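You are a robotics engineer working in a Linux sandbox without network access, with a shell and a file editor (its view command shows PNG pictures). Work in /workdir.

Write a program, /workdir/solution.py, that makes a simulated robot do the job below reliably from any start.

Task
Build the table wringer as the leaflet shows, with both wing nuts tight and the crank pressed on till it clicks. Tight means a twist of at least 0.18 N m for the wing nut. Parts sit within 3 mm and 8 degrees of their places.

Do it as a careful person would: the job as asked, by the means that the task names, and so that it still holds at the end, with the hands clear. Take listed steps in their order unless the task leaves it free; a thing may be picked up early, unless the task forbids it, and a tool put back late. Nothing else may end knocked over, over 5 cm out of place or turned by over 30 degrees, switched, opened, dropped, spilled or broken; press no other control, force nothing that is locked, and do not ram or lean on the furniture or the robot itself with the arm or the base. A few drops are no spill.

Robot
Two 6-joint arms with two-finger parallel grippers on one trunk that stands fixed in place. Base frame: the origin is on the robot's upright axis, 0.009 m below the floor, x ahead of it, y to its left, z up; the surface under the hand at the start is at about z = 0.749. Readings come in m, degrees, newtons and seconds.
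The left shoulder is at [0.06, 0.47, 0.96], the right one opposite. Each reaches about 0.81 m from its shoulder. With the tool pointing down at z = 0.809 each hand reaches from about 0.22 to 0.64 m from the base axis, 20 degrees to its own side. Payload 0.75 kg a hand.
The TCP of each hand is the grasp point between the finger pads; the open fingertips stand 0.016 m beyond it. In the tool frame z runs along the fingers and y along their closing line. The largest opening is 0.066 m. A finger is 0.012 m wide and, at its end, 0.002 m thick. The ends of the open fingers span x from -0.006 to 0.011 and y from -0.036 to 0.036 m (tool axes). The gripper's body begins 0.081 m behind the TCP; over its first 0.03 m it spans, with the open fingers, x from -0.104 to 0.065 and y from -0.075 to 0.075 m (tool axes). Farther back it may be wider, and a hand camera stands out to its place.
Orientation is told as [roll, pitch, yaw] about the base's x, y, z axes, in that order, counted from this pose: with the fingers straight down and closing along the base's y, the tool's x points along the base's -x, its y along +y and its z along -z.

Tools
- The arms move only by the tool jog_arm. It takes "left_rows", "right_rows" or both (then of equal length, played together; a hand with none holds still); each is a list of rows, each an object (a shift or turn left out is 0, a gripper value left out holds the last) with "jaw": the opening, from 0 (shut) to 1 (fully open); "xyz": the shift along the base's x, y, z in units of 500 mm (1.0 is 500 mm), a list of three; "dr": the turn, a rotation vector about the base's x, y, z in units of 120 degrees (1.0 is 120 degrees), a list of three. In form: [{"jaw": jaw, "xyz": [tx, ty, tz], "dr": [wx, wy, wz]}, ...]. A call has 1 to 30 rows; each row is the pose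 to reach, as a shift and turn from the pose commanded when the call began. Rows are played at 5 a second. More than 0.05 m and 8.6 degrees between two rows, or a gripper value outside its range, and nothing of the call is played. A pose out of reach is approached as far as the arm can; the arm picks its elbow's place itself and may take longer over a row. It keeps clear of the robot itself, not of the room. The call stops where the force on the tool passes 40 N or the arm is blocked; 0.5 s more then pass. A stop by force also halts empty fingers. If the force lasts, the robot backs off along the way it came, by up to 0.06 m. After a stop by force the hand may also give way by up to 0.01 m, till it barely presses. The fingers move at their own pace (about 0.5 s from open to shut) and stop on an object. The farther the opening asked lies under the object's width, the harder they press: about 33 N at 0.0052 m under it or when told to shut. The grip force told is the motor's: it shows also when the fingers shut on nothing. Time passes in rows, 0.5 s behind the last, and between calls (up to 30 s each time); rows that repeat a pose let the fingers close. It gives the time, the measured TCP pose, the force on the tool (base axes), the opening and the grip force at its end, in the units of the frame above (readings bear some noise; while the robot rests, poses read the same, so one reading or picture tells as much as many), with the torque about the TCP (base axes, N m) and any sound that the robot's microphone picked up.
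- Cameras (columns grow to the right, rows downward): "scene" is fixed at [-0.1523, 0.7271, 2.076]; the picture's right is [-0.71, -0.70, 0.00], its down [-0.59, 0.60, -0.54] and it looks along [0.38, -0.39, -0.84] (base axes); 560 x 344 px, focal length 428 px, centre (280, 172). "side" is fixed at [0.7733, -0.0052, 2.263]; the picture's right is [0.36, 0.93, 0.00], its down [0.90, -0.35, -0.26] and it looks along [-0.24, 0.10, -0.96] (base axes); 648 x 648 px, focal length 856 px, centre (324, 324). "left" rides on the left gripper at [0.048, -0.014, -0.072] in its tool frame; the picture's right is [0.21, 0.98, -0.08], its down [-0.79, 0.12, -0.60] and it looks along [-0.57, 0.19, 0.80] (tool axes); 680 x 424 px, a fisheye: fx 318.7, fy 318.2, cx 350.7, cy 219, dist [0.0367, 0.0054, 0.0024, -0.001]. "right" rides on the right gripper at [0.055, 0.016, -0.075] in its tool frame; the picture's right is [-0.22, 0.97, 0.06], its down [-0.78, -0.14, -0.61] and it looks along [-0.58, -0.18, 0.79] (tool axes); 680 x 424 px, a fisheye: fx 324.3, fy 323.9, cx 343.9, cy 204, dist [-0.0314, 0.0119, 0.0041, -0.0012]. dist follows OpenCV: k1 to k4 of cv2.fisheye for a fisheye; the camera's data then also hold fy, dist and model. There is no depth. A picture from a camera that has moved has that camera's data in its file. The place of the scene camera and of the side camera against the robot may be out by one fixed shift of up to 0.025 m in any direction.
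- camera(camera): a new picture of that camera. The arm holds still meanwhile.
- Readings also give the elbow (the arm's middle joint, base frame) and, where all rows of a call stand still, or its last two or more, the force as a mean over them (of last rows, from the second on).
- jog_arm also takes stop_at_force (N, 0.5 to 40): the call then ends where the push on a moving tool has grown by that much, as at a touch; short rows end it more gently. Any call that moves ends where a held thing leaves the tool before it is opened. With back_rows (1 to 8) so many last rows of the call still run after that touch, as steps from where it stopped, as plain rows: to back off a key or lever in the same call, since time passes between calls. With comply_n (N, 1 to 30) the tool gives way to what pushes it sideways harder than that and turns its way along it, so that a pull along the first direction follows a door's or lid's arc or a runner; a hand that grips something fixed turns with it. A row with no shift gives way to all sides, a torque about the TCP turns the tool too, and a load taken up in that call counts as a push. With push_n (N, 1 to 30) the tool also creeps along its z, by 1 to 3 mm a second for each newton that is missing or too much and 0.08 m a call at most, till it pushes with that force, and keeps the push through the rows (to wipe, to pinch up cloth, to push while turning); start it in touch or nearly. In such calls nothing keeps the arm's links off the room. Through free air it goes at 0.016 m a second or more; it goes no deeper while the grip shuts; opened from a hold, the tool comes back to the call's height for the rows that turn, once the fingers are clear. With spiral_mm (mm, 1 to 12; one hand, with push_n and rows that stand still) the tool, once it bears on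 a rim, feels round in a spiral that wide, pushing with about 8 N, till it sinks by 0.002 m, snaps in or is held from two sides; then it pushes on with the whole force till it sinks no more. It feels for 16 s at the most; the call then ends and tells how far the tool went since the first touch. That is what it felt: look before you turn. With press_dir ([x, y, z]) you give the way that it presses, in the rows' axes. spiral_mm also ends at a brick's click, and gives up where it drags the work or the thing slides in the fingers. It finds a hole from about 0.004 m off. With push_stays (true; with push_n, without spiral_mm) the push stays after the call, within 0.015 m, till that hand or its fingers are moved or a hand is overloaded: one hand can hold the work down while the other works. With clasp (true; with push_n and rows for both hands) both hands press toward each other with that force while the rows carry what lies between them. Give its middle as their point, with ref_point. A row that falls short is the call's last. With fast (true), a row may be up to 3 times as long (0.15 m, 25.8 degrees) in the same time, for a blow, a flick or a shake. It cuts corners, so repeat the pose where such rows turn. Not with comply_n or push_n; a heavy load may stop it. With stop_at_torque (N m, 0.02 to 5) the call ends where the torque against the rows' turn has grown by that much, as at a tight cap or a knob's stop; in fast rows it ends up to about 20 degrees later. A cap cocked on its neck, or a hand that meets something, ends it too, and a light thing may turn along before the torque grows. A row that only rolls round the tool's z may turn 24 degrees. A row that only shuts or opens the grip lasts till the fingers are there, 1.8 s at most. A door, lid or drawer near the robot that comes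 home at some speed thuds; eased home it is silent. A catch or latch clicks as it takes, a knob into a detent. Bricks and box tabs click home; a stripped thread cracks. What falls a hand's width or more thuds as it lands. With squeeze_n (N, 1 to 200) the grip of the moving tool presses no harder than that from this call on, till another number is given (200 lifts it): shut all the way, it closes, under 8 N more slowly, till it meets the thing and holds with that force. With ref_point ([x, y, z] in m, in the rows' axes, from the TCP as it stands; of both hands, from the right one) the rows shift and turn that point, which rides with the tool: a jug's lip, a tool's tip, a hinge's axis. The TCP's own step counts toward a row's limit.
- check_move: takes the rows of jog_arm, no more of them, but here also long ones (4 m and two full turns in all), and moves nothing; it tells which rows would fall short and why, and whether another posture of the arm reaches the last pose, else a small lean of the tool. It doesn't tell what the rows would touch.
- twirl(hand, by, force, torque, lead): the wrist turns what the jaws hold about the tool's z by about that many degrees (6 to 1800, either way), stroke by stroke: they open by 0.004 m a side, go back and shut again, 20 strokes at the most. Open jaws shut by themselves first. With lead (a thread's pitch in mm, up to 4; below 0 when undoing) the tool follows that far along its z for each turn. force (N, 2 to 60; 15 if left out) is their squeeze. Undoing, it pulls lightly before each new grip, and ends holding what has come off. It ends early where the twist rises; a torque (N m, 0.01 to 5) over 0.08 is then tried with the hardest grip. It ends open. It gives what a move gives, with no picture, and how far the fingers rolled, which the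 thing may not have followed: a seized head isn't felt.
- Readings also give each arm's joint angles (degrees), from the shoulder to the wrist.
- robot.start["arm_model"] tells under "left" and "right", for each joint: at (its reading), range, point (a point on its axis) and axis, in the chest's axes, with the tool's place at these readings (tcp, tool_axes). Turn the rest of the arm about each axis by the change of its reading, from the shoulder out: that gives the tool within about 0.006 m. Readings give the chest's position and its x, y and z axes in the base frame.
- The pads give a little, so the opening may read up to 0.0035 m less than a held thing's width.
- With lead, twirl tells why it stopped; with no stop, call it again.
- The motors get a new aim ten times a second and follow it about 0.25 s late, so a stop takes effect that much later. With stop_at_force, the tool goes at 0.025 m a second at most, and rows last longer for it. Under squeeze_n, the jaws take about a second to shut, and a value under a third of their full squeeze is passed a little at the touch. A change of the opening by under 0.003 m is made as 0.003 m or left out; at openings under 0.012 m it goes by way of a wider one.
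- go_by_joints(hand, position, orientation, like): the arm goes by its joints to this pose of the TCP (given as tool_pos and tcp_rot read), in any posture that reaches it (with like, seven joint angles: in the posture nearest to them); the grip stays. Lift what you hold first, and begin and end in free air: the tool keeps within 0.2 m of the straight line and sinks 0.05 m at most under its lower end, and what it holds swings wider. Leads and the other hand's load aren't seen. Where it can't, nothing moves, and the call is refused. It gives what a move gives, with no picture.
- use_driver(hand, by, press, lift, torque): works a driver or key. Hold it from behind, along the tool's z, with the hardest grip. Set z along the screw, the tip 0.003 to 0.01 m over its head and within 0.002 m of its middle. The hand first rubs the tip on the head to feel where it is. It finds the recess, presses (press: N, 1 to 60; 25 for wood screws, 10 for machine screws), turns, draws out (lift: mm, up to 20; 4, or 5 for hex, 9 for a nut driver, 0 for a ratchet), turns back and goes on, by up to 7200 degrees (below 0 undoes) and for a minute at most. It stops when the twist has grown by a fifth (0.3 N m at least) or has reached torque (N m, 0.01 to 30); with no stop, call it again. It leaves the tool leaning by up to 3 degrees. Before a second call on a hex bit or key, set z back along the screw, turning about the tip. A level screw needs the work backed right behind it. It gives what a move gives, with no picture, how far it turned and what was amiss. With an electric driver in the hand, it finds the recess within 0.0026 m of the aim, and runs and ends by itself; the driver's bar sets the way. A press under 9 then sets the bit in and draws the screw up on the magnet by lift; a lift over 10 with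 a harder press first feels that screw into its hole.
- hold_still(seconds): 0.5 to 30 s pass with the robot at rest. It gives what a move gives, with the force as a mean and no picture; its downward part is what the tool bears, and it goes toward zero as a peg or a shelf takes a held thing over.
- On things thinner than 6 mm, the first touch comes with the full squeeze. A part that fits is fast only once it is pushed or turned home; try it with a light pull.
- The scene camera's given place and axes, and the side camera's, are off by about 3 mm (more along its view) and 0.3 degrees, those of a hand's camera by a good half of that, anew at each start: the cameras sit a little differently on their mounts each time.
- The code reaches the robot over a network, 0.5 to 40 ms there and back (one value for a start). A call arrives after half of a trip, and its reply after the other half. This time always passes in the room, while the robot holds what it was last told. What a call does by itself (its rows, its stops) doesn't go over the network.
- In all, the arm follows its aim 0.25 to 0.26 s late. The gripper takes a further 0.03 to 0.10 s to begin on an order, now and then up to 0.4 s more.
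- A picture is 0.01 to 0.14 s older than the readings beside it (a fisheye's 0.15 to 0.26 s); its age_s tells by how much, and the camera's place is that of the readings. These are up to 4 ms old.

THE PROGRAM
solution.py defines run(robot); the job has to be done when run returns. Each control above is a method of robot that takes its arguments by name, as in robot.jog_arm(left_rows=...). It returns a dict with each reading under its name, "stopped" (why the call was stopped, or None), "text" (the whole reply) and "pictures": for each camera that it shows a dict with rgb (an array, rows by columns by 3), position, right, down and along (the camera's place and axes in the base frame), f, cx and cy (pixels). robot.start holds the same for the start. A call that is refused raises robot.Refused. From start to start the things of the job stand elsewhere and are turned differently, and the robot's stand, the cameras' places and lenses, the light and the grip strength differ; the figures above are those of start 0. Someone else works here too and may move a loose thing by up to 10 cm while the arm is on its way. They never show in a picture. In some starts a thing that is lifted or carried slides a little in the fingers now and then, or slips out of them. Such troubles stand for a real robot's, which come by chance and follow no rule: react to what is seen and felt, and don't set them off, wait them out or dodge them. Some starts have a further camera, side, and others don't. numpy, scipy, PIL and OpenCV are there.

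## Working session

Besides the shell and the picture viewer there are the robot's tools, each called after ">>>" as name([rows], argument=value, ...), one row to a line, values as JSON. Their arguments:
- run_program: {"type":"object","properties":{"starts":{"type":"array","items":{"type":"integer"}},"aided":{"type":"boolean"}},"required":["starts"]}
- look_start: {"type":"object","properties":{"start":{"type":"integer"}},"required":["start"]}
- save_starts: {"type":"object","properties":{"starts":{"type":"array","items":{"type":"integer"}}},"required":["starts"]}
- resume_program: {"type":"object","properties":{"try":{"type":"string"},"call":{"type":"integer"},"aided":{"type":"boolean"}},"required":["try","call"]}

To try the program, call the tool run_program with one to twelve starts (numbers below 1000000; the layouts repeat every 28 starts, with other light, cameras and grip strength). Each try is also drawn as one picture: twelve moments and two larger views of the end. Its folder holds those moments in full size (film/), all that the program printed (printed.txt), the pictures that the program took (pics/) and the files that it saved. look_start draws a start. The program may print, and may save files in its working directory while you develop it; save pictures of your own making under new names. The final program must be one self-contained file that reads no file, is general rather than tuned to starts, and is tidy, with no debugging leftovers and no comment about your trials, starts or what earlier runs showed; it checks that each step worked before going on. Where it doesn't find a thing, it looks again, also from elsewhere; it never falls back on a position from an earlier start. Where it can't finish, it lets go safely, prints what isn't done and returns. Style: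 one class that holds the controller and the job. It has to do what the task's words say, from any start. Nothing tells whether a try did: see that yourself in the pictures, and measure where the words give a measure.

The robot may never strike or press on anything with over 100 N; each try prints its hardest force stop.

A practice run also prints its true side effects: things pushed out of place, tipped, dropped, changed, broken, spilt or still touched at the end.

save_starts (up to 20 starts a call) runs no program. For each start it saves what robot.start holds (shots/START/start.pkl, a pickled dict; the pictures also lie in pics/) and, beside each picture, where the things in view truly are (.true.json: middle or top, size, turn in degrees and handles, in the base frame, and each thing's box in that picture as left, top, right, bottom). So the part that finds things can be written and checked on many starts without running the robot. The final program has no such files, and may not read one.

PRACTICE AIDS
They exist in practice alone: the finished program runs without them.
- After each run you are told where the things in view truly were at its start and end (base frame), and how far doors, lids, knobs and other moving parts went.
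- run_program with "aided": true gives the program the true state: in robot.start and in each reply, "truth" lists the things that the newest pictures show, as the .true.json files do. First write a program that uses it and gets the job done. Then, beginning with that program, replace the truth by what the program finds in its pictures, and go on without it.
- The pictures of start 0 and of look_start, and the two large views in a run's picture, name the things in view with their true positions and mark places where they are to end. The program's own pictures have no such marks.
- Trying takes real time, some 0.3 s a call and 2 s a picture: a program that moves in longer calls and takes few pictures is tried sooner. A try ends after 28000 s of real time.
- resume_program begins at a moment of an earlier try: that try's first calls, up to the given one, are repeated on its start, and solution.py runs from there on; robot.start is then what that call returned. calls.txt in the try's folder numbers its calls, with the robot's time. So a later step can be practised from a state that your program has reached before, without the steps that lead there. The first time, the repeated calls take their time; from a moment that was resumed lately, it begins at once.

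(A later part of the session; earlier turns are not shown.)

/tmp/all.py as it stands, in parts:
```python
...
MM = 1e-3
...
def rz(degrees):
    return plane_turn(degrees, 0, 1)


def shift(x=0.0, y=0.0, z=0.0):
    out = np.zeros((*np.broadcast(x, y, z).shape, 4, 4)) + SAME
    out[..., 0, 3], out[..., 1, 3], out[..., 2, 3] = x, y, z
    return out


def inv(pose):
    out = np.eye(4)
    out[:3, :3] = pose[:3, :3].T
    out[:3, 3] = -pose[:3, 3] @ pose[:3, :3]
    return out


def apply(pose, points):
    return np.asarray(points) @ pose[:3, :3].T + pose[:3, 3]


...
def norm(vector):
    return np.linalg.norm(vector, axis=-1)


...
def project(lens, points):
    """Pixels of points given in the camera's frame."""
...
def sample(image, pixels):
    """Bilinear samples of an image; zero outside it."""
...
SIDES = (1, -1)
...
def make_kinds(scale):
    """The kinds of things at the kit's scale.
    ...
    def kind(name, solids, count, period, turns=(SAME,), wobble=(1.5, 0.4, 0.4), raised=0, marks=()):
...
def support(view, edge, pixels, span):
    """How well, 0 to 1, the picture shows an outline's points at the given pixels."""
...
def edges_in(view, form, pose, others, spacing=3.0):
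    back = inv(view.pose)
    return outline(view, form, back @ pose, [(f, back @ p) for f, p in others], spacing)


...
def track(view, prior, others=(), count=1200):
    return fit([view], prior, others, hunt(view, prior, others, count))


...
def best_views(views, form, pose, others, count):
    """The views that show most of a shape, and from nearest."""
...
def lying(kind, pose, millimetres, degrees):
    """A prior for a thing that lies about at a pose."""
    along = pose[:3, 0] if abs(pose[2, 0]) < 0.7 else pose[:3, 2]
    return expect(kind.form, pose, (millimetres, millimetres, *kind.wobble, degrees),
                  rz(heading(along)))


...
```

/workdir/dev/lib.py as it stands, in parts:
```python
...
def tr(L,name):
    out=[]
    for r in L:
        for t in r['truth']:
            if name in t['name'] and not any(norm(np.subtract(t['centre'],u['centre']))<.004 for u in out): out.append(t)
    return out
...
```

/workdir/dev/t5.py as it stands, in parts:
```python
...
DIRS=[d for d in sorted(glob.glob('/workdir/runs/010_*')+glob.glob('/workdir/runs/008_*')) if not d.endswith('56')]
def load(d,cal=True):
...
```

>>> run_program(starts=[28,33,35,29], aided=true)

```text
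start 28: the program ran to its end; ended at 159 s after 90 calls; force stops 0; side effects: the hand isn't clear of wringer bar; picture: runs/018_start28/film.png
truly, at the start (base frame, m): green wringer frame middle [0.581, 0.189, 0.851], turned 168.0 degrees; white drip pan middle [0.541, 0.429, 0.758], turned 36.0 degrees; wooden bearing block middle [0.248, -0.233, 0.759], turned 80.0 degrees; wooden bearing block middle [0.466, -0.202, 0.759], turned 179.0 degrees; brass pressure block middle [0.308, -0.094, 0.772], turned -63.0 degrees; brass pressure block middle [0.36, -0.154, 0.772], turned 34.0 degrees; red rubber buffer middle [0.314, 0.35, 0.758], turned 101.0 degrees; red rubber buffer middle [0.427, -0.075, 0.758], turned 125.0 degrees; cream drive roller middle [0.346, 0.115, 0.775], turned -11.0 degrees; grey top roller middle [0.275, 0.13, 0.775], turned 178.0 degrees; green top bar middle [0.425, 0.601, 0.756], turned 13.0 degrees; wing nut middle [0.33, -0.216, 0.756], turned -71.0 degrees; wing nut middle [0.413, 0.302, 0.756], turned 124.0 degrees; green wringer crank middle [0.591, -0.187, 0.762], turned -12.0 degrees; wooden roller rest middle [0.312, 0.128, 0.763], turned -92.0 degrees
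truly, at the end (base frame, m): green wringer frame middle [0.581, 0.189, 0.851], turned 168.0 degrees; white drip pan middle [0.359, 0.72, 0.758], turned 14.0 degrees; wooden bearing block middle [0.248, -0.233, 0.759], turned 80.0 degrees; wooden bearing block middle [0.466, -0.202, 0.759], turned 179.0 degrees; brass pressure block middle [0.308, -0.094, 0.772], turned -63.0 degrees; brass pressure block middle [0.36, -0.154, 0.772], turned 34.0 degrees; red rubber buffer middle [0.314, 0.35, 0.758], turned 101.0 degrees; red rubber buffer middle [0.427, -0.075, 0.758], turned 125.0 degrees; cream drive roller middle [0.346, 0.115, 0.775], turned -11.0 degrees; grey top roller middle [0.275, 0.13, 0.775], turned 178.0 degrees; green top bar middle [0.612, 0.533, 0.756], turned 128.0 degrees; wing nut middle [0.33, -0.216, 0.756], turned -71.0 degrees; wing nut middle [0.413, 0.302, 0.756], turned 124.0 degrees; green wringer crank middle [0.591, -0.187, 0.762], turned -12.0 degrees; masking tape middle [0.808, 0.642, 0.762], turned -71.0 degrees; pen pot middle [0.776, 0.748, 0.798], turned -87.0 degrees

start 33: the program ran to its end; ended at 425 s after 300 calls; force stops 0; side effects: none; picture: runs/018_start33/film.png
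truly, at the start (base frame, m): green wringer frame middle [0.535, 0.222, 0.844], turned -68.0 degrees; white drip pan middle [0.33, 0.407, 0.756], turned -55.0 degrees; wooden bearing block middle [0.564, -0.049, 0.757], turned -104.0 degrees; wooden bearing block middle [0.29, -0.293, 0.757], turned 32.0 degrees; brass pressure block middle [0.389, -0.166, 0.769], turned 34.0 degrees; brass pressure block middle [0.4, 0.099, 0.769], turned -149.0 degrees; red rubber buffer middle [0.4, 0.013, 0.757], turned 76.0 degrees; red rubber buffer middle [0.504, -0.054, 0.757], turned 81.0 degrees; cream drive roller middle [0.342, 0.102, 0.772], turned -1.0 degrees; grey top roller middle [0.275, 0.115, 0.772], turned 179.0 degrees; green top bar middle [0.576, 0.475, 0.754], turned -157.0 degrees; wing nut middle [0.214, 0.372, 0.754], turned -25.0 degrees; wing nut middle [0.432, 0.166, 0.754], turned 162.0 degrees; green wringer crank middle [0.469, -0.209, 0.76], turned 6.0 degrees; wooden roller rest middle [0.31, 0.114, 0.761], turned -91.0 degrees; wringer leaflet middle [0.75, -0.201, 0.889], turned -86.0 degrees
truly, at the end (base frame, m): green wringer frame middle [0.433, 0.395, 0.844], turned -71.0 degrees; white drip pan middle [0.432, 0.396, 0.763], turned -72.0 degrees; wooden bearing block middle [0.474, 0.276, 0.813], turned -72.0 degrees; wooden bearing block middle [0.394, 0.514, 0.813], turned -72.0 degrees; brass pressure block middle [0.389, -0.166, 0.769], turned 34.0 degrees; brass pressure block middle [0.647, 0.185, 0.762], turned -72.0 degrees; red rubber buffer middle [0.4, 0.013, 0.757], turned 76.0 degrees; red rubber buffer middle [0.504, -0.054, 0.757], turned 81.0 degrees; cream drive roller middle [0.439, 0.379, 0.824], turned -161.0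 degrees; grey top roller middle [0.433, 0.398, 0.861], turned -161.0 degrees; green top bar middle [0.581, 0.448, 0.754], turned 116.0 degrees; wing nut middle [0.214, 0.372, 0.754], turned -25.0 degrees; wing nut middle [0.421, 0.137, 0.754], turned 96.0 degrees; green wringer crank middle [0.469, -0.209, 0.76], turned 6.0 degrees; wooden roller rest middle [0.309, 0.115, 0.761], turned -91.0 degrees

start 35: the program ran to its end; ended at 137 s after 74 calls; force stops 0; side effects: none; picture: runs/018_start35/film.png
truly, at the start (base frame, m): green wringer frame middle [0.493, 0.04, 0.829], turned 76.0 degrees; white drip pan middle [0.461, 0.312, 0.741], turned -5.0 degrees; wooden bearing block middle [0.554, -0.193, 0.742], turned -88.0 degrees; wooden bearing block middle [0.613, -0.34, 0.742], turned 148.0 degrees; brass pressure block middle [0.623, 0.118, 0.754], turned 114.0 degrees; brass pressure block middle [0.471, -0.398, 0.754], turned 109.0 degrees; red rubber buffer middle [0.29, -0.162, 0.742], turned -115.0 degrees; red rubber buffer middle [0.332, -0.279, 0.742], turned -126.0 degrees; cream drive roller middle [0.354, 0.014, 0.757], turned -4.0 degrees; grey top roller middle [0.288, 0.03, 0.757], turned 176.0 degrees; green top bar middle [0.535, 0.562, 0.739], turned 96.0 degrees; wing nut middle [0.283, 0.271, 0.739], turned -143.0 degrees; wing nut middle [0.387, 0.212, 0.739], turned -38.0 degrees; green wringer crank middle [0.458, -0.238, 0.745], turned -18.0 degrees; wooden roller rest middle [0.323, 0.028, 0.746], turned -94.0 degrees
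truly, at the end (base frame, m): green wringer frame middle [0.493, 0.04, 0.829], turned 76.0 degrees; white drip pan middle [0.514, 0.321, 0.741], turned -5.0 degrees; wooden bearing block middle [0.554, -0.193, 0.742], turned -88.0 degrees; wooden bearing block middle [0.613, -0.34, 0.742], turned 148.0 degrees; brass pressure block middle [0.623, 0.118, 0.754], turned 114.0 degrees; brass pressure block middle [0.471, -0.398, 0.754], turned 109.0 degrees; red rubber buffer middle [0.29, -0.162, 0.742], turned -115.0 degrees; red rubber buffer middle [0.332, -0.279, 0.742], turned -126.0 degrees; cream drive roller middle [0.354, 0.014, 0.757], turned -4.0 degrees; grey top roller middle [0.288, 0.03, 0.757], turned 176.0 degrees; green top bar middle [0.535, 0.562, 0.739], turned 96.0 degrees; wing nut middle [0.283, 0.271, 0.739], turned -143.0 degrees; wing nut middle [0.387, 0.212, 0.739], turned -38.0 degrees; green wringer crank middle [0.458, -0.238, 0.745], turned -18.0 degrees; wooden roller rest middle [0.323, 0.028, 0.746], turned -94.0 degrees; masking tape middle [0.874, 0.454, 0.745], turned 85.0 degrees

start 29: the program ran to its end; ended at 143 s after 79 calls; force stops 0; side effects: none; picture: runs/018_start29/film.png
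truly, at the start (base frame, m): green wringer frame middle [0.621, 0.173, 0.849], turned 155.0 degrees; white drip pan middle [0.483, 0.386, 0.753], turned -11.0 degrees; wooden bearing block middle [0.334, -0.34, 0.754], turned -3.0 degrees; wooden bearing block middle [0.676, 0.407, 0.754], turned 45.0 degrees; brass pressure block middle [0.549, -0.062, 0.767], turned 63.0 degrees; brass pressure block middle [0.357, -0.109, 0.767], turned 26.0 degrees; red rubber buffer middle [0.482, -0.33, 0.754], turned 1.0 degrees; red rubber buffer middle [0.335, -0.292, 0.754], turned 37.0 degrees; cream drive roller middle [0.4, 0.098, 0.767], turned -30.0 degrees; grey top roller middle [0.326, 0.128, 0.77], turned 174.0 degrees; green top bar middle [0.645, 0.535, 0.751], turned 3.0 degrees; wing nut middle [0.508, 0.633, 0.751], turned -102.0 degrees; wing nut middle [0.512, -0.136, 0.751], turned 160.0 degrees; green wringer crank middle [0.49, -0.215, 0.757], turned -12.0 degrees; wooden roller rest middle [0.364, 0.124, 0.758], turned -96.0 degrees
truly, at the end (base frame, m): green wringer frame middle [0.621, 0.173, 0.849], turned 155.0 degrees; white drip pan middle [0.483, 0.386, 0.753], turned -11.0 degrees; wooden bearing block middle [0.334, -0.34, 0.754], turned -3.0 degrees; wooden bearing block middle [0.738, 0.411, 0.754], turned 53.0 degrees; brass pressure block middle [0.549, -0.062, 0.767], turned 63.0 degrees; brass pressure block middle [0.357, -0.109, 0.767], turned 26.0 degrees; red rubber buffer middle [0.482, -0.33, 0.754], turned 1.0 degrees; red rubber buffer middle [0.335, -0.292, 0.754], turned 37.0 degrees; cream drive roller middle [0.4, 0.098, 0.767], turned -30.0 degrees; grey top roller middle [0.326, 0.128, 0.77], turned 174.0 degrees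; green top bar middle [0.645, 0.535, 0.751], turned 3.0 degrees; wing nut middle [0.35, 0.514, 0.755], turned 92.0 degrees; wing nut middle [0.512, -0.136, 0.751], turned 160.0 degrees; green wringer crank middle [0.49, -0.215, 0.757], turned -12.0 degrees; masking tape middle [0.919, 0.545, 0.756], turned -89.0 degrees; pen pot middle [0.893, 0.695, 0.792], turned -56.0 degrees
```

```bash
cd /workdir; for s in 28 35 29; do echo == $s; grep -v -E "^    |~~" runs/018_start$s/out.txt | tail -12 | cut -c1-160; done; echo; grep -v -E "^    |~~" runs/018_start33/out.txt | sed -n '/pulled/,$p' | grep -v -E " (lying|frame) " | cut -c1-170
```

```text
== 28
  86  152   grasp bar [-1.   0.1  0.6  0.1  0.   0.2] 
  89  154   load bar s59 w50 n104 [ 1.2 -0.  -1.2 -0.3 -0.   0. ] dw -0.4
  90  159   STOP jog_arm stopped in row 17 (left hand): the held thing left the tool; the commanded pose is now the measured one
Traceback (most recent call last):
  File "solution.py", line 2086, in run
  File "solution.py", line 2092, in main
  File "solution.py", line 2015, in draw_frame_near
  File "solution.py", line 1952, in advance
  File "solution.py", line 1885, in put_down
  File "solution.py", line 1511, in travel
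<run_path>.Setback: the arm was stopped on its way
  90  159 == checkpoint end cpu 51
== 35
  70  126 LEG pan left cost 5.8 at [458.5 310.6 743.1] tilt 1 [412.3 611.1 733.5]
  72  135   lying pan s28 w28 n210 [-2.3  4.  -0.3 -0.1  0.2 -1.1] 
  74  136   lying pan s9 w8 n191 [ 0.5  9.1  0.1  0.  -0.   4.1] 
Traceback (most recent call last):
  File "solution.py", line 2086, in run
  File "solution.py", line 2092, in main
  File "solution.py", line 2015, in draw_frame_near
  File "solution.py", line 1950, in advance
  File "solution.py", line 1857, in pick_up
  File "solution.py", line 1769, in see_lying
<run_path>.Setback: it is not where it was
  74  136 == checkpoint end cpu 42
== 29
  75  133   down wing  [-1.   1.6  0.2 -0.1  0.1 -0.1] 
  77  136 LEG beari left cost 7.3 at [683.2 407.5 753.9] tilt 30 [332.1 411.2 743.5]
  79  143   lying beari s5 w2 n133 [-5.   2.7 17.4 42.5 80.4 26.8] 
Traceback (most recent call last):
  File "solution.py", line 2086, in run
  File "solution.py", line 2092, in main
  File "solution.py", line 2015, in draw_frame_near
  File "solution.py", line 1950, in advance
  File "solution.py", line 1853, in pick_up
  File "solution.py", line 1769, in see_lying
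<run_path>.Setback: it is not where it was
  79  143 == checkpoint end cpu 48

 126  193 study [-1.9 -2.2  5.9  0.   0.  -0.1] [1.2 1.4 1.5 1.  1.2 0.6 0.4 0.1 0.9 0.8 1.3 1.6 1.3 0.8]
 126  193 == checkpoint pan1 cpu 49
 126  193 LEG pan left cost 0.7 at [395.1 667.9 750.7] tilt 0 seat
 131  200   grasp pan [-0.4  1.2  0.3  0.   0.1 -0.2] 
 134  202   load pan s29 w21 n162 [ 3.1 -0.5 -0.7 -1.3  1.  -1.2] dw -0.3
 136  208   load pan s40 w29 n164 [ 2.1  0.9  0.1  0.6 -0.9  1.3] dw -0.3
 136  208   lineup pan [ 0.8 -3.1 12.4  1.1  1.2 -1.1] 
 139  210   load pan s31 w26 n164 [-0.   0.1  0.4 -0.2  0.1 -0. ] dw -0.3
 139  210   lineup pan [ 1.4  0.8  0.  -0.7 -0.5  0.2] 
 140  212   lower 0 pan [-0.5 -0.5  0.9 -0.1 -0.1 -0. ] 
 141  213   lower -1 pan [-0.5 -0.5  1.8 -0.1 -0.1 -0. ] 
 146  222   seated pan s37 w35 n376 [-2.1  2.2 -1.2 -0.2  0.3 -0. ] 
 146  222   SEAT pan [-1.1 -1.7 -0.1 -0.4 -0.2 -0.1] [-1.3 -0.6  0.1] tilt 0 yaw -72.0 z [0.755, 0.772]
 146  222 == checkpoint bea1 cpu 51
 180  261 LEG beari right cost 11.3 at [561.5 -47.4 757.8] tilt 30 [466.4  39.2 748.2]
 187  271   grasp beari [ 1.1  0.5 -2.3 -0.3 -0.2  0.5] 
 190  273   load beari s41 w33 n121 [-1.5 -0.4 -0.1  0.3 -0.   1.2] dw -1.3
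 192  276   load beari s48 w39 n125 [-0.1 -0.1  0.4  0.  -0.5  0.1] dw -1.3
 194  279   down beari [ 2.   0.9  2.2  0.5 -0.5 -0. ] 
 196  281 LEG beari left cost 0.8 at [466.4  39.2 757.5] tilt 15 seat
 202  292   grasp beari [-0.1  0.1 -0.8 -0.1  0.3  0.3] 
 205  294   load beari s14 w10 n167 [-1.4 -0.1 -0.  -0.4 -3.9  0.4] dw -0.4
 207  298   load beari s43 w43 n157 [-10.7   0.1   3.    0.7   3.    0.9] dw -0.4
 207  298   lineup beari [ 0.2 11.  14.9 -2.8 -1.  -1.4] 
 209  300   load beari s45 w44 n160 [-0.5  0.1  0.7  0.1 -0.1 -0.1] dw -0.4
 209  300   lineup beari [-0.5  0.6 -1.1 -0.1 -0.   0.1] 
 210  302   lower 102 beari [ 0.7 -0.1  1.9  0.2 -0.2  0.1] 
 211  304   lower 57 beari [ 0.6  0.4  1.1  0.2 -0.2  0.2] 
 215  307   seated beari s38 w36 n70 [ 2.2 -0.1 -0.2 -0.2 -0.5  0.1] 
 215  307   SEAT beari [ 1.1  0.2  0.5  0.2 -0.2  0.2] [ 0.5 -0.3 -0. ] tilt 0 yaw -71.0 z [0.803, 0.822]
 215  307 == checkpoint bea-1 cpu 60
 215  307 LEG beari right cost 6.9 at [ 289.3 -293.3  758.4] tilt 0 [292.8 -75.5 748.2]
 221  318   grasp beari [-1.2 -0.2 -0.4 -0.1  0.2 -0. ] 
 224  320   load beari s37 w35 n159 [-0.7 -0.3 -0.3  0.1  0.2 -0.2] dw -0.8
 226  323   load beari s37 w33 n157 [ 0.2  0.1 -0.3 -0.5 -0.2  0.2] dw -0.8
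 228  325   down beari [-0.1 -0.2  1.6 -0.1  0.3 -0.1] 
 230  328 LEG beari left cost 0.8 at [292.8 -75.5 757.5] tilt 15 seat
 236  338   grasp beari [-0.7 -0.  -1.3 -0.1  0.  -0.1] 
 239  340   load beari s37 w33 n140 [ 1.   0.   0.5 -0.2 -0.5 -0.2] dw -0.4
 241  346   load beari s38 w36 n135 [-0.  -0.   1.3  0.8 -0.3  0.2] dw -0.4
 241  346   lineup beari [-0.1 -2.4 14.5  0.7 -0.9  0.1] 
 243  348   load beari s40 w38 n141 [-0.2 -0.   0.5  0.1  0.2  0.3] dw -0.4
 243  348   lineup beari [-2.  -0.4 -1.2 -0.6 -0.7 -0.1] 
 244  350   lower 102 beari [-0.   2.1  0.8  0.3  0.4 -0.1] 
 245  352   lower 57 beari [-0.   0.3  0.3 -0.   0.3 -0.1] 
 249  356   seated beari s39 w40 n59 [ 1.6  0.3 -0.  -0.4 -0.5  0.2] 
 249  356   SEAT beari [ 0.1  0.5  0.2  0.4 -0.4  0.1] [-0.8  2.6 -0. ] tilt 0 yaw -71.0 z [0.803, 0.822]
 249  356 == checkpoint cre1 cpu 65
 249  356 LEG cream left cost 1.8 at [340.9 102.3 769.5] tilt 14 seat
 254  364   grasp cream [-0.6 -1.  -0.7 -0.2  0.1 -0. ] 
 257  366   load cream s33 w25 n107 [ 0.7 -0.  -0.4 -0.   0.3  0. ] dw -0.6
 259  370   load cream s43 w27 n106 [ 0.4  0.1  0.9  0.   2.2 -0.2] dw -0.6
 259  370   lineup cream [-2.5  0.9 14.2 -0.   2.3  0.7] 
 261  372   load cream s45 w26 n104 [-0.1  0.   0.   0.   0.   0. ] dw -0.6
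 261  372   lineup cream [-1.2 -0.  -1.5  0.  -0.2 -0.7] 
 262  372   load cream s36 w20 n104 [-0.4  0.   0.2  0.  -0.1  0.1] dw -0.6
 262  372   lineup cream [-1.  -0.2 -1.6  0.  -0.3 -0.7] 
 263  375   lower 76 cream [ 0.5  0.8 -0.3  0.3  0.2 -0. ] 
 264  377   lower -1 cream [ 1.5  1.4  2.   0.1 -0.2 -0.2] 
 268  381   seated cream s37 w20 n146 [ 2.4 -2.2  0.6 -0.3 -0.1 -0.1] 
 268  381   SEAT cream [ 1.5  0.5  1.3  0.  -0.1 -0. ] [5.7 1.7 1.2] tilt 90 yaw -161.0 z [0.802, 0.845]
 268  381 == checkpoint gre1 cpu 67
 268  381 LEG grey  left cost 0.3 at [273.2 114.1 767.9] tilt 20 seat
 275  390   grasp grey  [-1.1  2.5 -2.9  0.3  0.2 -0.1] 
 278  392   load grey  s58 w35 n88 [ 2.1  0.1 -0.2  0.1 -0.8 -0.1] dw -1.0
 281  400   load grey  s55 w43 n81 [ 0.8 -0.  -0.3 -0.  -0.1  0. ] dw -1.0
 281  400   lineup grey  [ 0.3 -2.8 14.1 -0.  -0.4  0.1] 
 283  402   load grey  s56 w44 n85 [ 0.5 -0.  -0.1 -0.  -0.   0. ] dw -1.0
 283  402   lineup grey  [ 0.4 -0.3 -0.7 -0.  -0.3  0.1] 
 284  404   lower 39 grey  [ 0.8  0.6 -0.3  0.2 -0.2  0.2] 
 285  406   lower -1 grey  [ 0.3  0.7  1.7  0.3 -0.1 -0.1] 
 289  410   seated grey  s52 w29 n164 [-0.6  4.7 -1.1 -1.6 -0.6  0.3] 
 289  410   SEAT grey  [-3.9  0.5 -0.6  0.  -1.8  0.4] [-2.8  1.   1.1] tilt 90 yaw -161.0 z [0.84, 0.881]
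 289  410 == checkpoint bra1 cpu 69
 289  410 LEG brass left cost 0.4 at [398.8 103.1 765.2] tilt 0 seat
 296  420   grasp brass [ 1.2  2.5 -1.7  0.1 -0.4  0.1] 
 299  422   load brass s42 w37 n186 [ 0.5  0.2 -0.3  0.4 -0.3  0.5] dw -0.0
 300  425   STOP jog_arm stopped in row 7 (left hand): the held thing left the tool; the commanded pose is now the measured one
 300  425   TEXT heard: thud
 300  425 SETBACK the arm was stopped on its way
Traceback (most recent call last):
  File "solution.py", line 2086, in run
  File "solution.py", line 2098, in main
  File "solution.py", line 1955, in advance
  File "solution.py", line 1915, in insert
  File "solution.py", line 1511, in travel
<run_path>.Setback: the arm was stopped on its way
 300  425 == checkpoint end cpu 70
```

```bash
cd /workdir; tail -4 runs/018_start33/moves.txt; tail -2 runs/018_start28/moves.txt; ls runs/018_start33/film; dev/tl 018_start33 205 207 268 289 299 146; cp /tmp/t.jpg /tmp/t1.jpg;  dev/tl 018_start35 72 74
```

```text
295 settle pick_up 1 dq [-0.1  0.2 -0.3  0.   0.1 -0.1] eq [ 0.2 -0.2  0.3  0.1 -0.2  0.2] err [-0.9  1.7  0.   0.1 -0.  -0.1] sag [-0.2  1.1  0.2 -0.2  0.2  0.3]
296 settle pick_up 1 dq [-0.2  0.2 -0.3  0.   0.1 -0.2] eq [ 0.2 -0.1  0.5  0.3 -0.6 -0. ] err [-1.1  2.6 -1.7  0.3 -0.1  0. ] sag [-0.2  1.1  0.2 -0.2  0.2  0.3]
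298 withdraw pick_up 4 dq [-0.  -4.5 -1.2  0.   5.8 -0. ] eq [ 0.4  0.7 -0.2  0.   0.3  0.1] err [-1.7  3.1 -5.3  0.   0.8  0.3] sag [ 0.   1.6  0.1 -0.2  0.4  0.3]
300 travel insert 13 dq [ 22.2 -18.7   2.2  -0.6  16.6 -55.5] eq [ -7.1   4.8 -12.    0.3   6.7  17.7] err [ 24.8 -58.5  22.9   0.2  -0.5 -24.8] sag [ 0.   1.6  0.1 -0.2  0.4  0.3]
88 withdraw pick_up 4 dq [ 0.  -5.5 -0.6 -0.   6.1  0. ] eq [ 0.   0.5 -0.   0.1 -0.2 -0.1] err [-0.5  0.6 -3.8  0.1  0.3  0.1] sag [-0.1  1.2  0.5  0.2 -0.2  0. ]
90 travel put_down 17 dq [  -7.5   15.6  -26.5  -17.5  -10.  -114.5] eq [ 0.1 -0.2  0.3 -0.1  0.9 -0.2] err [-3.9  0.5  0.7 -0.2  1.   0.1] sag [-0.1  1.2  0.5  0.2 -0.2  0. ]
00_0s.png
01_18s.png
02_62s.png
03_82s.png
04_108s.png
05_137s.png
06_170s.png
07_201s.png
08_250s.png
09_298s.png
10_370s.png
11_425s.png
```

View /tmp/t1.jpg

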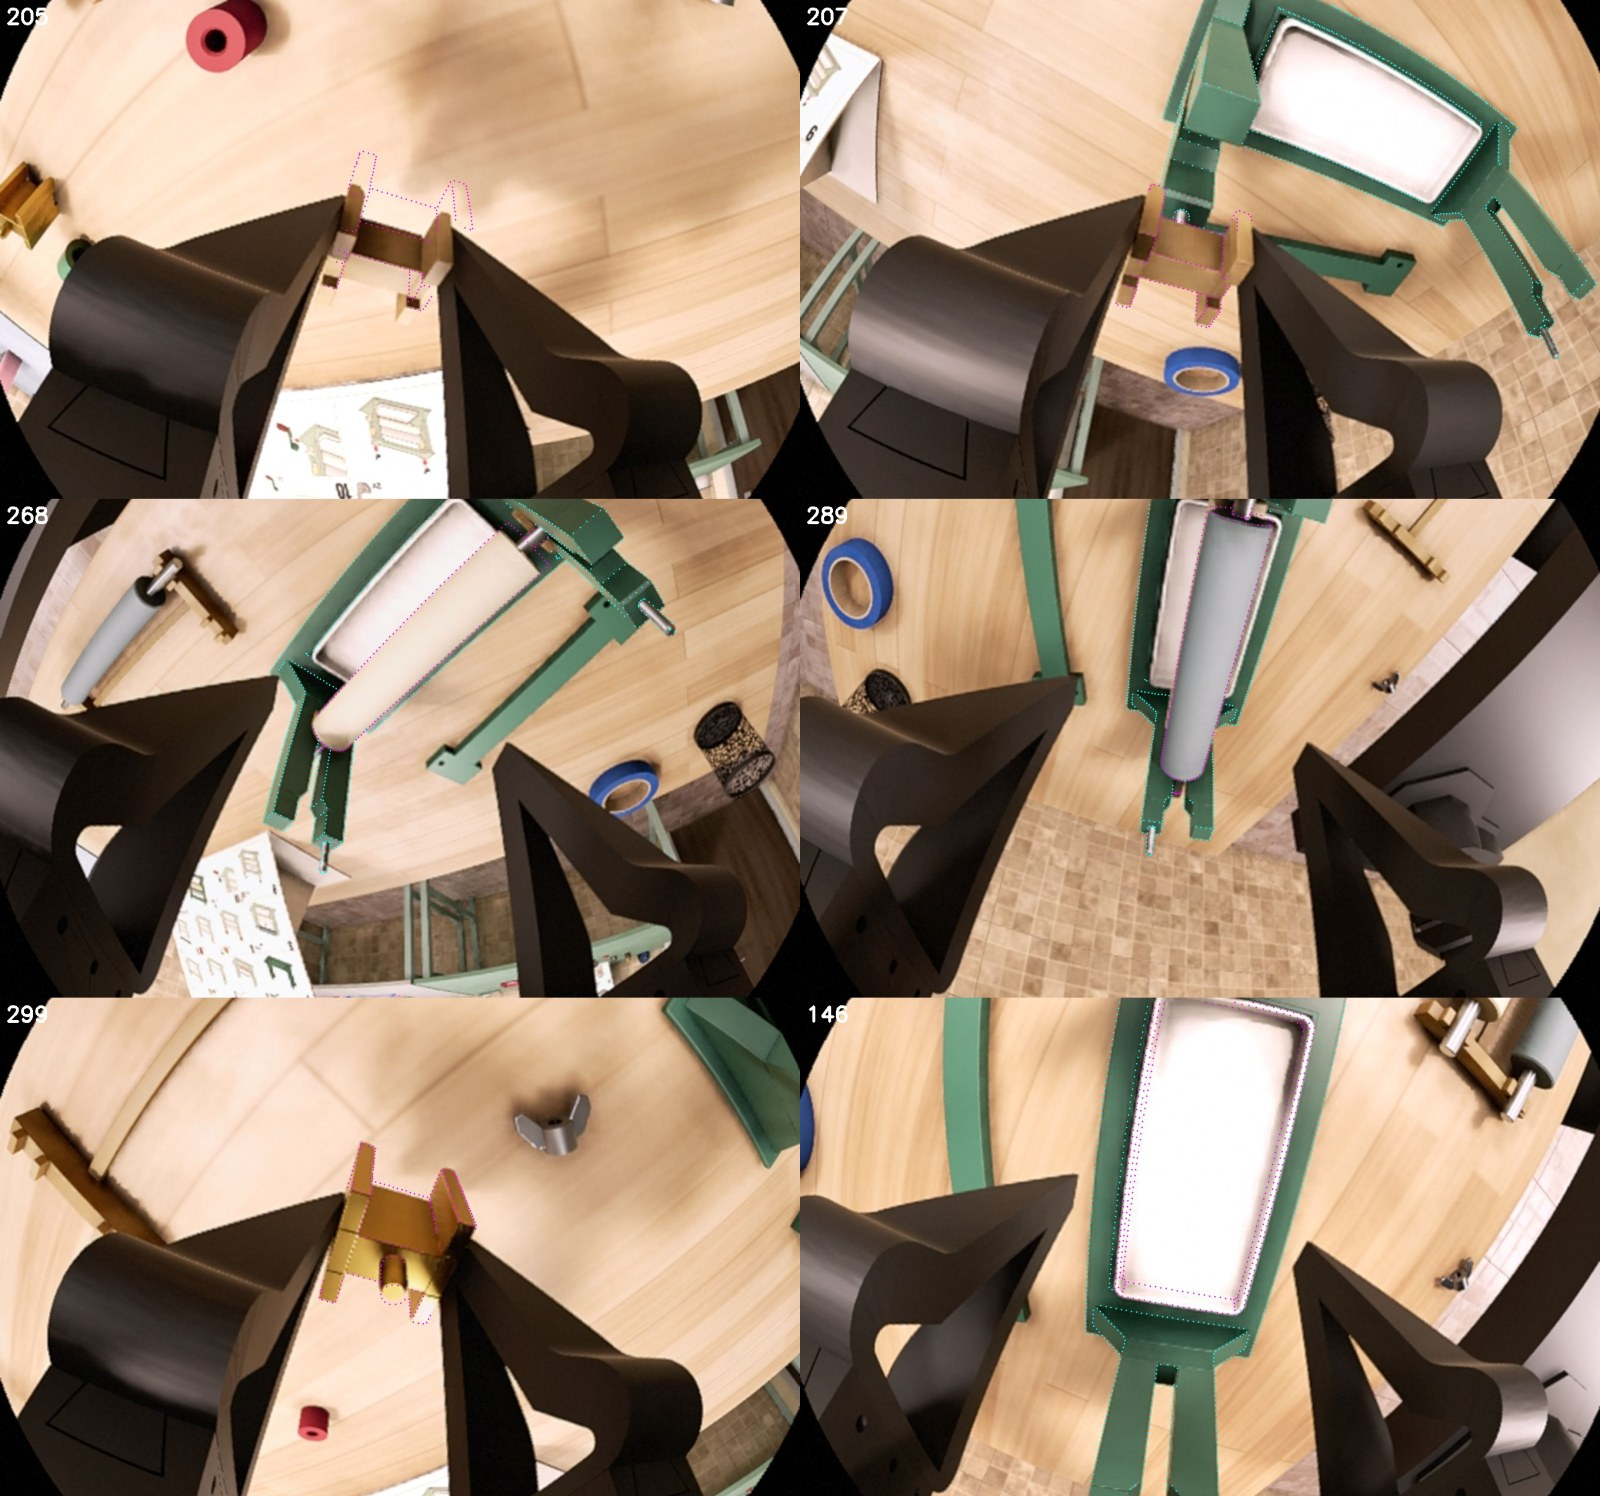

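View /tmp/t.jpg

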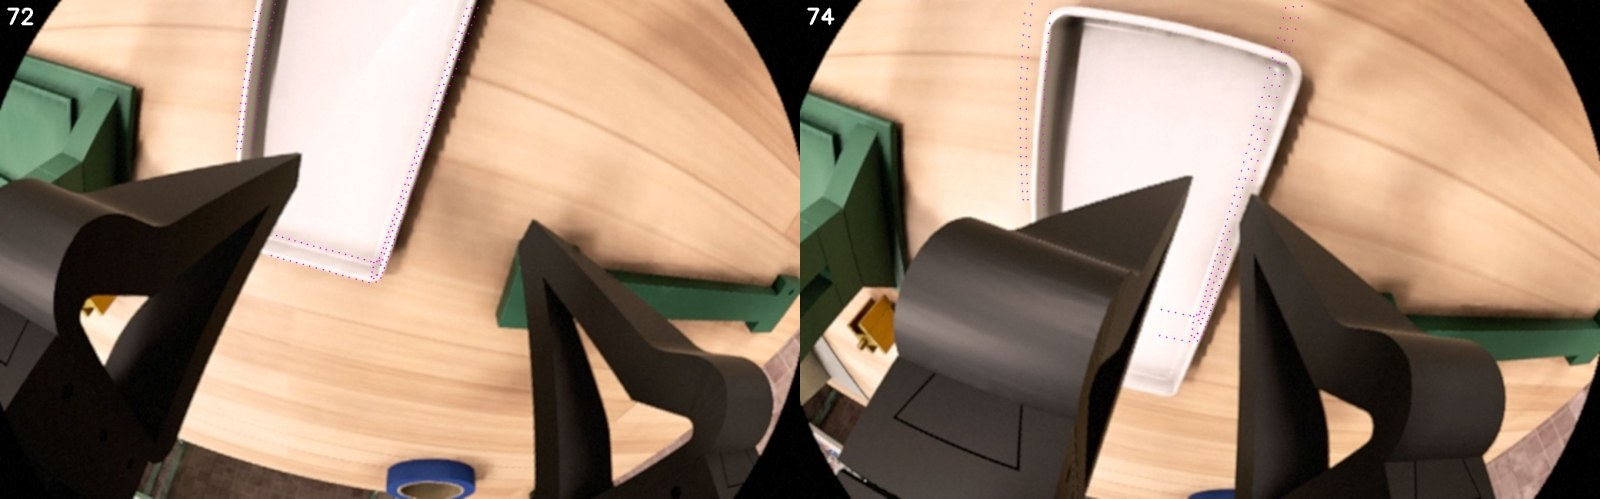

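```bash
cd /workdir; python - <<'E'
import cv2,numpy as np
a=cv2.imread('runs/018_start33/v0268.jpg'); b=cv2.imread('runs/018_start33/v0289.jpg')
c=[a[0:200,780:1040],a[330:530,470:730],b[0:200,620:880],b[380:580,520:780]]
cv2.imwrite('/tmp/t.jpg',cv2.resize(np.vstack([np.hstack(c[:2]),np.hstack(c[2:])]),None,fx=2.5,fy=2.5,interpolation=cv2.INTER_CUBIC))
E
grep -E " (frame|lying cre) " runs/018_start33/out.txt | tail -22
```

```text
 116  180   frame frame s57 w51 n610 [ 0.1 -1.1  1.1  0.1 -0.  -0.2] 
 118  183   frame frame s59 w55 n571 [-0.8 -1.2  1.   0.   0.1 -0.4] 
 120  186   frame frame s59 w53 n565 [-0.   0.9  0.4  0.3  0.1 -0.3] 
 122  188   frame frame s55 w51 n399 [-3.   0.6  0.5  0.2 -0.  -0.2] 
 124  190   frame frame s51 w48 n478 [-3.7  1.4 -0.   0.5  0.3  0.4] 
 126  193   frame frame s48 w47 n737 [-1.6 -0.1  1.1  0.2  0.2  0.2] 
 136  208   frame frame s50 w43 n77 [-0.1 -0.4 -1.2 -0.2  0.3  0. ] 
 139  210   frame frame s44 w33 n53 [-1.   1.6 -0.8 -0.1  0.2 -0. ] 
 146  222   frame frame s61 w60 n381 [-0.2  1.7 -1.   0.2 -0.   0. ] 
 207  298   frame frame s56 w48 n730 [ 0.9  0.7 -1.   0.  -0.1 -0. ] 
 209  300   frame frame s58 w48 n689 [ 1.1  0.7 -0.8  0.  -0.1  0.1] 
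 215  307   frame frame s53 w39 n503 [ 1.9  0.8 -0.9 -0.1 -0.2 -0. ] 
 241  346   frame frame s39 w26 n426 [ 1.8  1.7 -0.4 -0.1 -0.2  0. ] 
 243  348   frame frame s48 w44 n394 [ 2.1  0.5 -0.8  0.1 -0.1  0. ] 
 249  356   frame frame s41 w40 n321 [ 1.3  0.2  0.1 -0.1  0.   0.1] 
 259  370   frame frame s26 w26 n118 [ 0.2 -1.2 -0.7 -0.  -0.2 -0.1] 
 261  372   frame frame s28 w27 n139 [ 0.1 -1.9 -0.6  0.   0.   0.3] 
 262  372   frame frame s26 w25 n141 [ 0.3 -1.9 -0.6  0.1  0.   0.2] 
 268  381   frame frame s56 w56 n577 [ 1.5 -1.2 -0.7 -0.2 -0.1 -0. ] 
 281  400   frame frame s47 w46 n129 [-0.1  0.7  0.   0.1  0.1  0. ] 
 283  402   frame frame s40 w41 n141 [-0.1  0.9 -0.2  0.   0.   0. ] 
 289  410   frame frame s66 w60 n306 [ 0.2  1.  -0.5  0.1 -0.  -0.1] 
```

View /tmp/t.jpg

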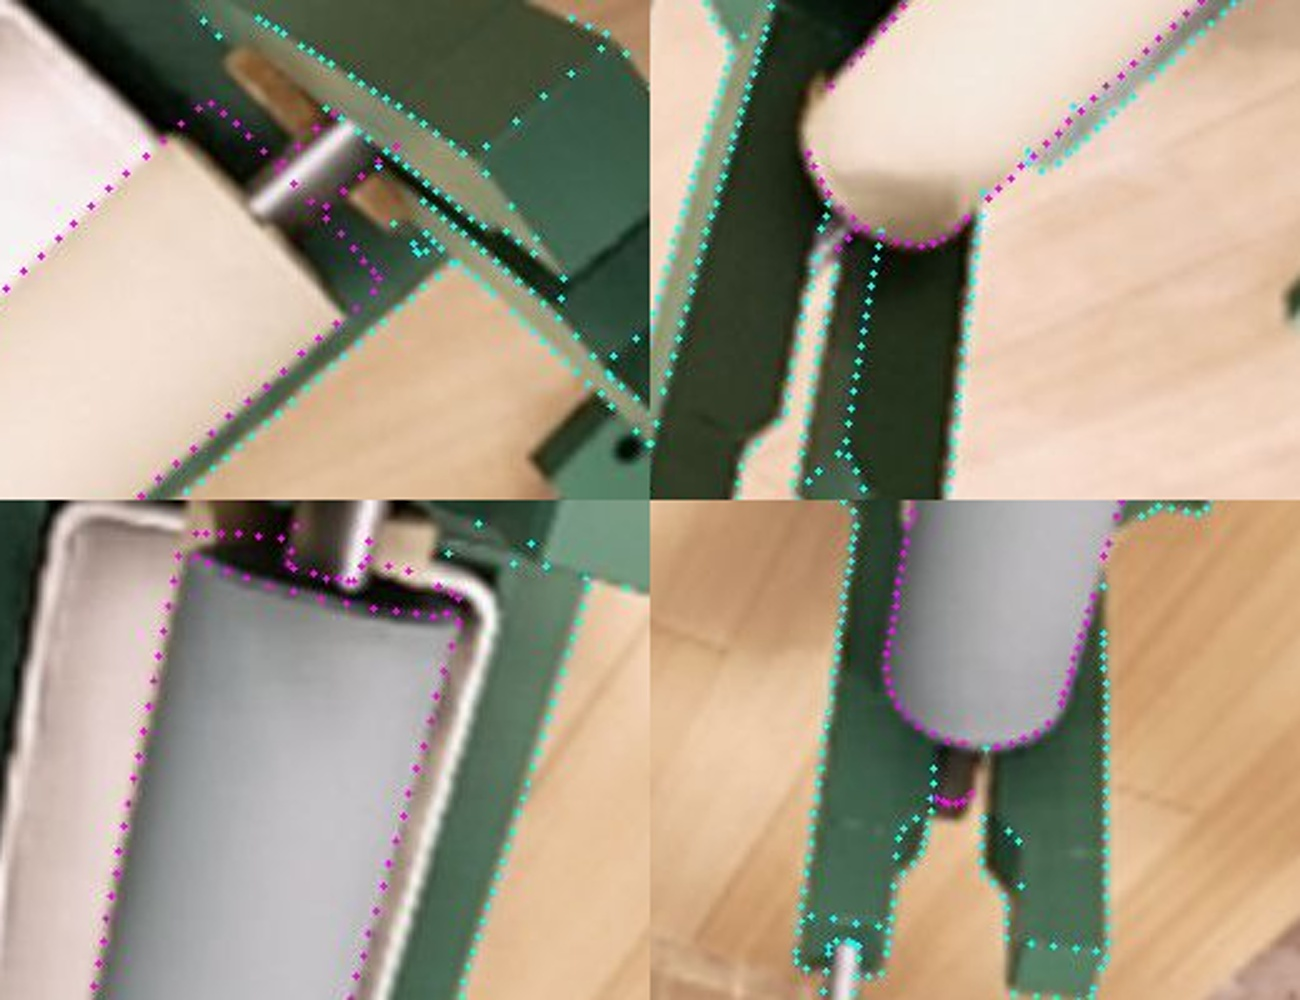

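```bash
cd /workdir/dev; sed -n 1,25p t5.py; cat par; grep -A32 "^def outline" ../src/b_shape.py | tail -12; python - <<'E'
import json,glob
for s in range(0,40,3):
    T={}
    for f in glob.glob('/workdir/shots/%d/pics/*.true.json'%s):
        J=json.load(open(f)); J=J if isinstance(J,list) else J.get('things',J)
        for o in J: T[o['name']]=o
    g=lambda n:[o for k,o in T.items() if n in k][0]['size']
    try: k=g('frame')[0]/.31; print(s,'%.3f'%k,*[(n[:4],[round(a/k*1e3) for a in g(n)]) for n in('cream','grey','drip','top bar','frame','crank','nut')])
    except Exception as e: print(s,e)
E
```

```text
import lib
from lib import *
def boot():
    _p=paint_odds
    def po(rgb,tint):
        o=_p(rgb,tint); c=colours(rgb)-tint; o[...,2]=255*np.clip((-c[...,0]-.17)/.1,0,1)*np.clip((-c[...,0]-c[...,1])/.1,0,1); return o
    lib.paint_odds=po
DIRS=[d for d in sorted(glob.glob('/workdir/runs/010_*')+glob.glob('/workdir/runs/008_*')) if not d.endswith('56')]
def load(d,cal=True):
    L=pickle.load(open(d+'/log.pkl','rb')); J=WringerJob(Record(start=L[0])); V=[]
    if cal:
        A,J.table,J.scale,P=pickle.load(open(d+'/cal.pkl','rb')); J.frame=Record(kind=make_kinds(J.scale)["frame"],pose=P)
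        for h in HANDS: J.arms[h].bias,J.arms[h].lens_shift,J.arms[h].tint=A[h]
    for h,arm in J.arms.items():
        R=[r for r in L[1:] if h in r['pictures']]
        if not cal: J.tune_camera(arm,[r for r in R if r['tag']=='survey'])
        for r in R: v=J.develop(Record(hand=h,lens=camera_of(r["pictures"][h])[0],joints=postures(h,read_tool(r,h)),rgb=r["pictures"][h]["rgb"],width=r[h+"_width"])); v.tag=r['tag']; v.at=r.get('at'); V.append(v)
    return L,J,V
if __name__=='__main__':
    if len(sys.argv)>2: boot()
    for d in DIRS[int(sys.argv[1])::2]:
        t0=time.time(); L,J,V=load(d,False); J.find_frame([v for v in V if v.tag=='survey']); o=tr(L,'frame')[0]; F=tpose(o)
        if J.frame.pose[:3,0]@F[:3,0]<0: J.frame.pose=J.frame.pose@rz(180)
        print(d[-8:],'%.0fs'%(time.time()-t0),'dk %.3f'%(J.scale-o['size'][0]/.31),np.round(gap(J.frame.pose,F)[[0,1,2,5]]*[1e3,1e3,1e3,57.3],1),' '.join('%s%.0f'%(s.hand[0],m) for s,m in zip(J.sightings,J.misfit)),np.round(J.arms['right'].bias,1),flush=True)
        pickle.dump(({h:(a.bias,a.lens_shift,a.tint) for h,a in J.arms.items()},J.table,J.scale,J.frame.pose),open(d+'/cal.pkl','wb'))
#!/bin/bash
export OMP_NUM_THREADS=1 OPENBLAS_NUM_THREADS=1; cd /workdir/dev; s=$1; shift; (python $s 0 $@ > o0.txt 2>&1 &  python $s 1 $@ > o1.txt 2>&1; wait); cat o0.txt o1.txt
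    real = (paint[0] == paint[2]) & (paint[3] == paint[5]) & ((paint[2] != paint[3]) | crease)
    index = index[real]
    return Record(index=index, points=points[index], tangents=tangents[index],
                  pixels=pixels[index], normals=normals[real], paints=paint[2:4][:, real])


def sample(image, pixels):
    """Bilinear samples of an image; zero outside it."""
    flat = pixels.reshape(-1, 2).astype(np.float32)
    count = len(flat)
    flat = np.pad(flat, ((0, 1024 - count % 1024), (0, 0))).reshape(-1, 1024, 2)
    out = cv2.remap(image, flat, None, cv2.INTER_LINEAR)
0 0.997 ('crea', [40, 40, 335]) ('grey', [40, 40, 312]) ('drip', [200, 90, 18]) ('top ', [310, 62, 14]) ('fram', [310, 135, 206]) ('cran', [81, 26, 88]) ('nut', [14, 36, 21])
3 1.077 ('crea', [40, 40, 336]) ('grey', [40, 40, 312]) ('drip', [200, 90, 18]) ('top ', [310, 62, 14]) ('fram', [310, 136, 206]) ('cran', [81, 26, 88]) ('nut', [15, 36, 21])
6 1.039 ('crea', [40, 40, 336]) ('grey', [40, 40, 312]) ('drip', [200, 90, 18]) ('top ', [310, 62, 14]) ('fram', [310, 136, 206]) ('cran', [81, 26, 88]) ('nut', [14, 36, 21])
9 1.071 ('crea', [40, 40, 336]) ('grey', [40, 40, 312]) ('drip', [200, 90, 18]) ('top ', [310, 62, 14]) ('fram', [310, 136, 206]) ('cran', [81, 26, 88]) ('nut', [14, 36, 21])
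12 0.997 ('crea', [40, 40, 336]) ('grey', [40, 40, 312]) ('drip', [200, 90, 18]) ('top ', [310, 62, 14]) ('fram', [310, 136, 206]) ('cran', [81, 26, 88]) ('nut', [14, 36, 21])
15 0.929 ('crea', [40, 40, 337]) ('grey', [40, 40, 312]) ('drip', [200, 90, 18]) ('top ', [310, 62, 14]) ('fram', [310, 137, 207]) ('cran', [81, 26, 88]) ('nut', [14, 36, 22])
18 1.074 ('crea', [40, 40, 336]) ('grey', [40, 40, 312]) ('drip', [200, 90, 18]) ('top ', [310, 62, 14]) ('fram', [310, 136, 206]) ('cran', [81, 26, 88]) ('nut', [14, 36, 21])
21 0.981 ('crea', [40, 40, 337]) ('grey', [40, 40, 312]) ('drip', [200, 90, 18]) ('top ', [310, 62, 14]) ('fram', [310, 136, 206]) ('cran', [81, 27, 88]) ('nut', [14, 36, 21])
24 1.071 ('crea', [40, 40, 336]) ('grey', [40, 40, 312]) ('drip', [200, 90, 18]) ('top ', [310, 62, 14]) ('fram', [310, 136, 205]) ('cran', [81, 26, 88]) ('nut', [14, 36, 21])
27 0.987 ('crea', [40, 40, 335]) ('grey', [40, 40, 312]) ('drip', [200, 90, 18]) ('top ', [310, 62, 14]) ('fram', [310, 136, 206]) ('cran', [81, 26, 88]) ('nut', [14, 36, 21])
30 0.942 ('crea', [40, 40, 335]) ('grey', [40, 40, 311]) ('drip', [200, 90, 18]) ('top ', [310, 62, 14]) ('fram', [310, 136, 206]) ('cran', [81, 25, 88]) ('nut', [15, 36, 21])
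33 0.932 ('crea', [40, 40, 336]) ('grey', [40, 40, 312]) ('drip', [200, 90, 18]) ('top ', [310, 62, 14]) ('fram', [310, 136, 206]) ('cran', [80, 26, 88]) ('nut', [14, 36, 21])
36 0.939 ('crea', [40, 40, 336]) ('grey', [40, 40, 312]) ('drip', [200, 89, 18]) ('top ', [310, 62, 14]) ('fram', [310, 136, 206]) ('cran', [81, 26, 88]) ('nut', [15, 36, 21])
39 1.035 ('crea', [40, 40, 336]) ('grey', [40, 40, 312]) ('drip', [200, 90, 18]) ('top ', [310, 62, 14]) ('fram', [310, 136, 206]) ('cran', [81, 26, 88]) ('nut', [14, 36, 21])
```

```bash
cd /workdir/dev; cat > t21.py <<'E'
from t5 import *
def ends(v,kind,pose,others,k):
    e=edges_in(v,kind.form,pose,others,1.5); out=[]
    for s in SIDES:
        m=(np.abs(e.points[:,0]*s-113.5e-3*k)<3e-4)&(norm(e.points[:,1:])>.015)
        if m.sum()<8: return None
        E=Record(points=e.points[m],normals=e.normals[m],paints=e.paints[:,m]); d=np.arange(-10,10,.2)*MM
        px=project(v.lens,apply(inv(v.pose)@pose,E.points+d[:,None,None]*[1,0,0])); sc=support(v,E,px,1.2); g=norm(sample(v.light,px+.5*E.normals)-sample(v.light,px-.5*E.normals))
        sc2=(sc*g).mean(1); out.append((d[sc2.argmax()]*1e3,sc.mean(1).max(),np.abs(((px[-1]-px[0])*E.normals).sum(1)).mean()/20))
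    return out
for d in DIRS[int(sys.argv[1])::2]:
    L,J,V=load(d); K=make_kinds(J.scale)
    for n,t in(('grey roller','grey top'),('cream roller','cream')):
        o=tr(L,t)[0]; P=shift(*o['centre'])@rz(o['yaw']+90); P=P if P[1,0]<0 else P@rz(180); P=P@shift(*-K[n].form.centre); R=[]
        for v in best_views(V,K[n].form,P,[],4):
            f=track(v,lying(K[n],P,4,1),[],400); r=ends(v,K[n],f.pose,[],J.scale)
            if r and min(r[0][1],r[1][1])>.25 and min(r[0][2],r[1][2])>.5: R.append(round(113.5+(r[0][0]-r[1][0])/2/J.scale,1))
        print(d[-7:],'%.2f'%J.scale,n,np.array(R))
E
./par t21.py
```

```text
start10 1.01 grey roller []
start10 1.01 cream roller []
start17 0.95 grey roller [110.3]
start17 0.95 cream roller [110.3]
_start3 1.07 grey roller [109.7]
_start3 1.07 cream roller []
start57 1.02 grey roller []
start57 1.02 cream roller []
start62 1.04 grey roller []
start62 1.04 cream roller []
start70 1.08 grey roller []
start70 1.08 cream roller []
start74 1.07 grey roller [110.9]
start74 1.07 cream roller []
start78 0.99 grey roller [109.4]
start78 0.99 cream roller [110.6]
start83 0.98 grey roller []
start83 0.98 cream roller []
start12 1.00 grey roller [111.5 111.2 110. ]
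start12 1.00 cream roller [111.5]
start20 0.94 grey roller [110.1]
start20 0.94 cream roller [110.4]
_start8 0.94 grey roller []
_start8 0.94 cream roller []
start60 1.03 grey roller [113.1]
start60 1.03 cream roller [111.5]
start65 1.07 grey roller []
start65 1.07 cream roller []
start71 0.93 grey roller []
start71 0.93 cream roller [113.1 112.2]
start75 0.98 grey roller []
start75 0.98 cream roller []
start80 1.07 grey roller []
start80 1.07 cream roller []
```

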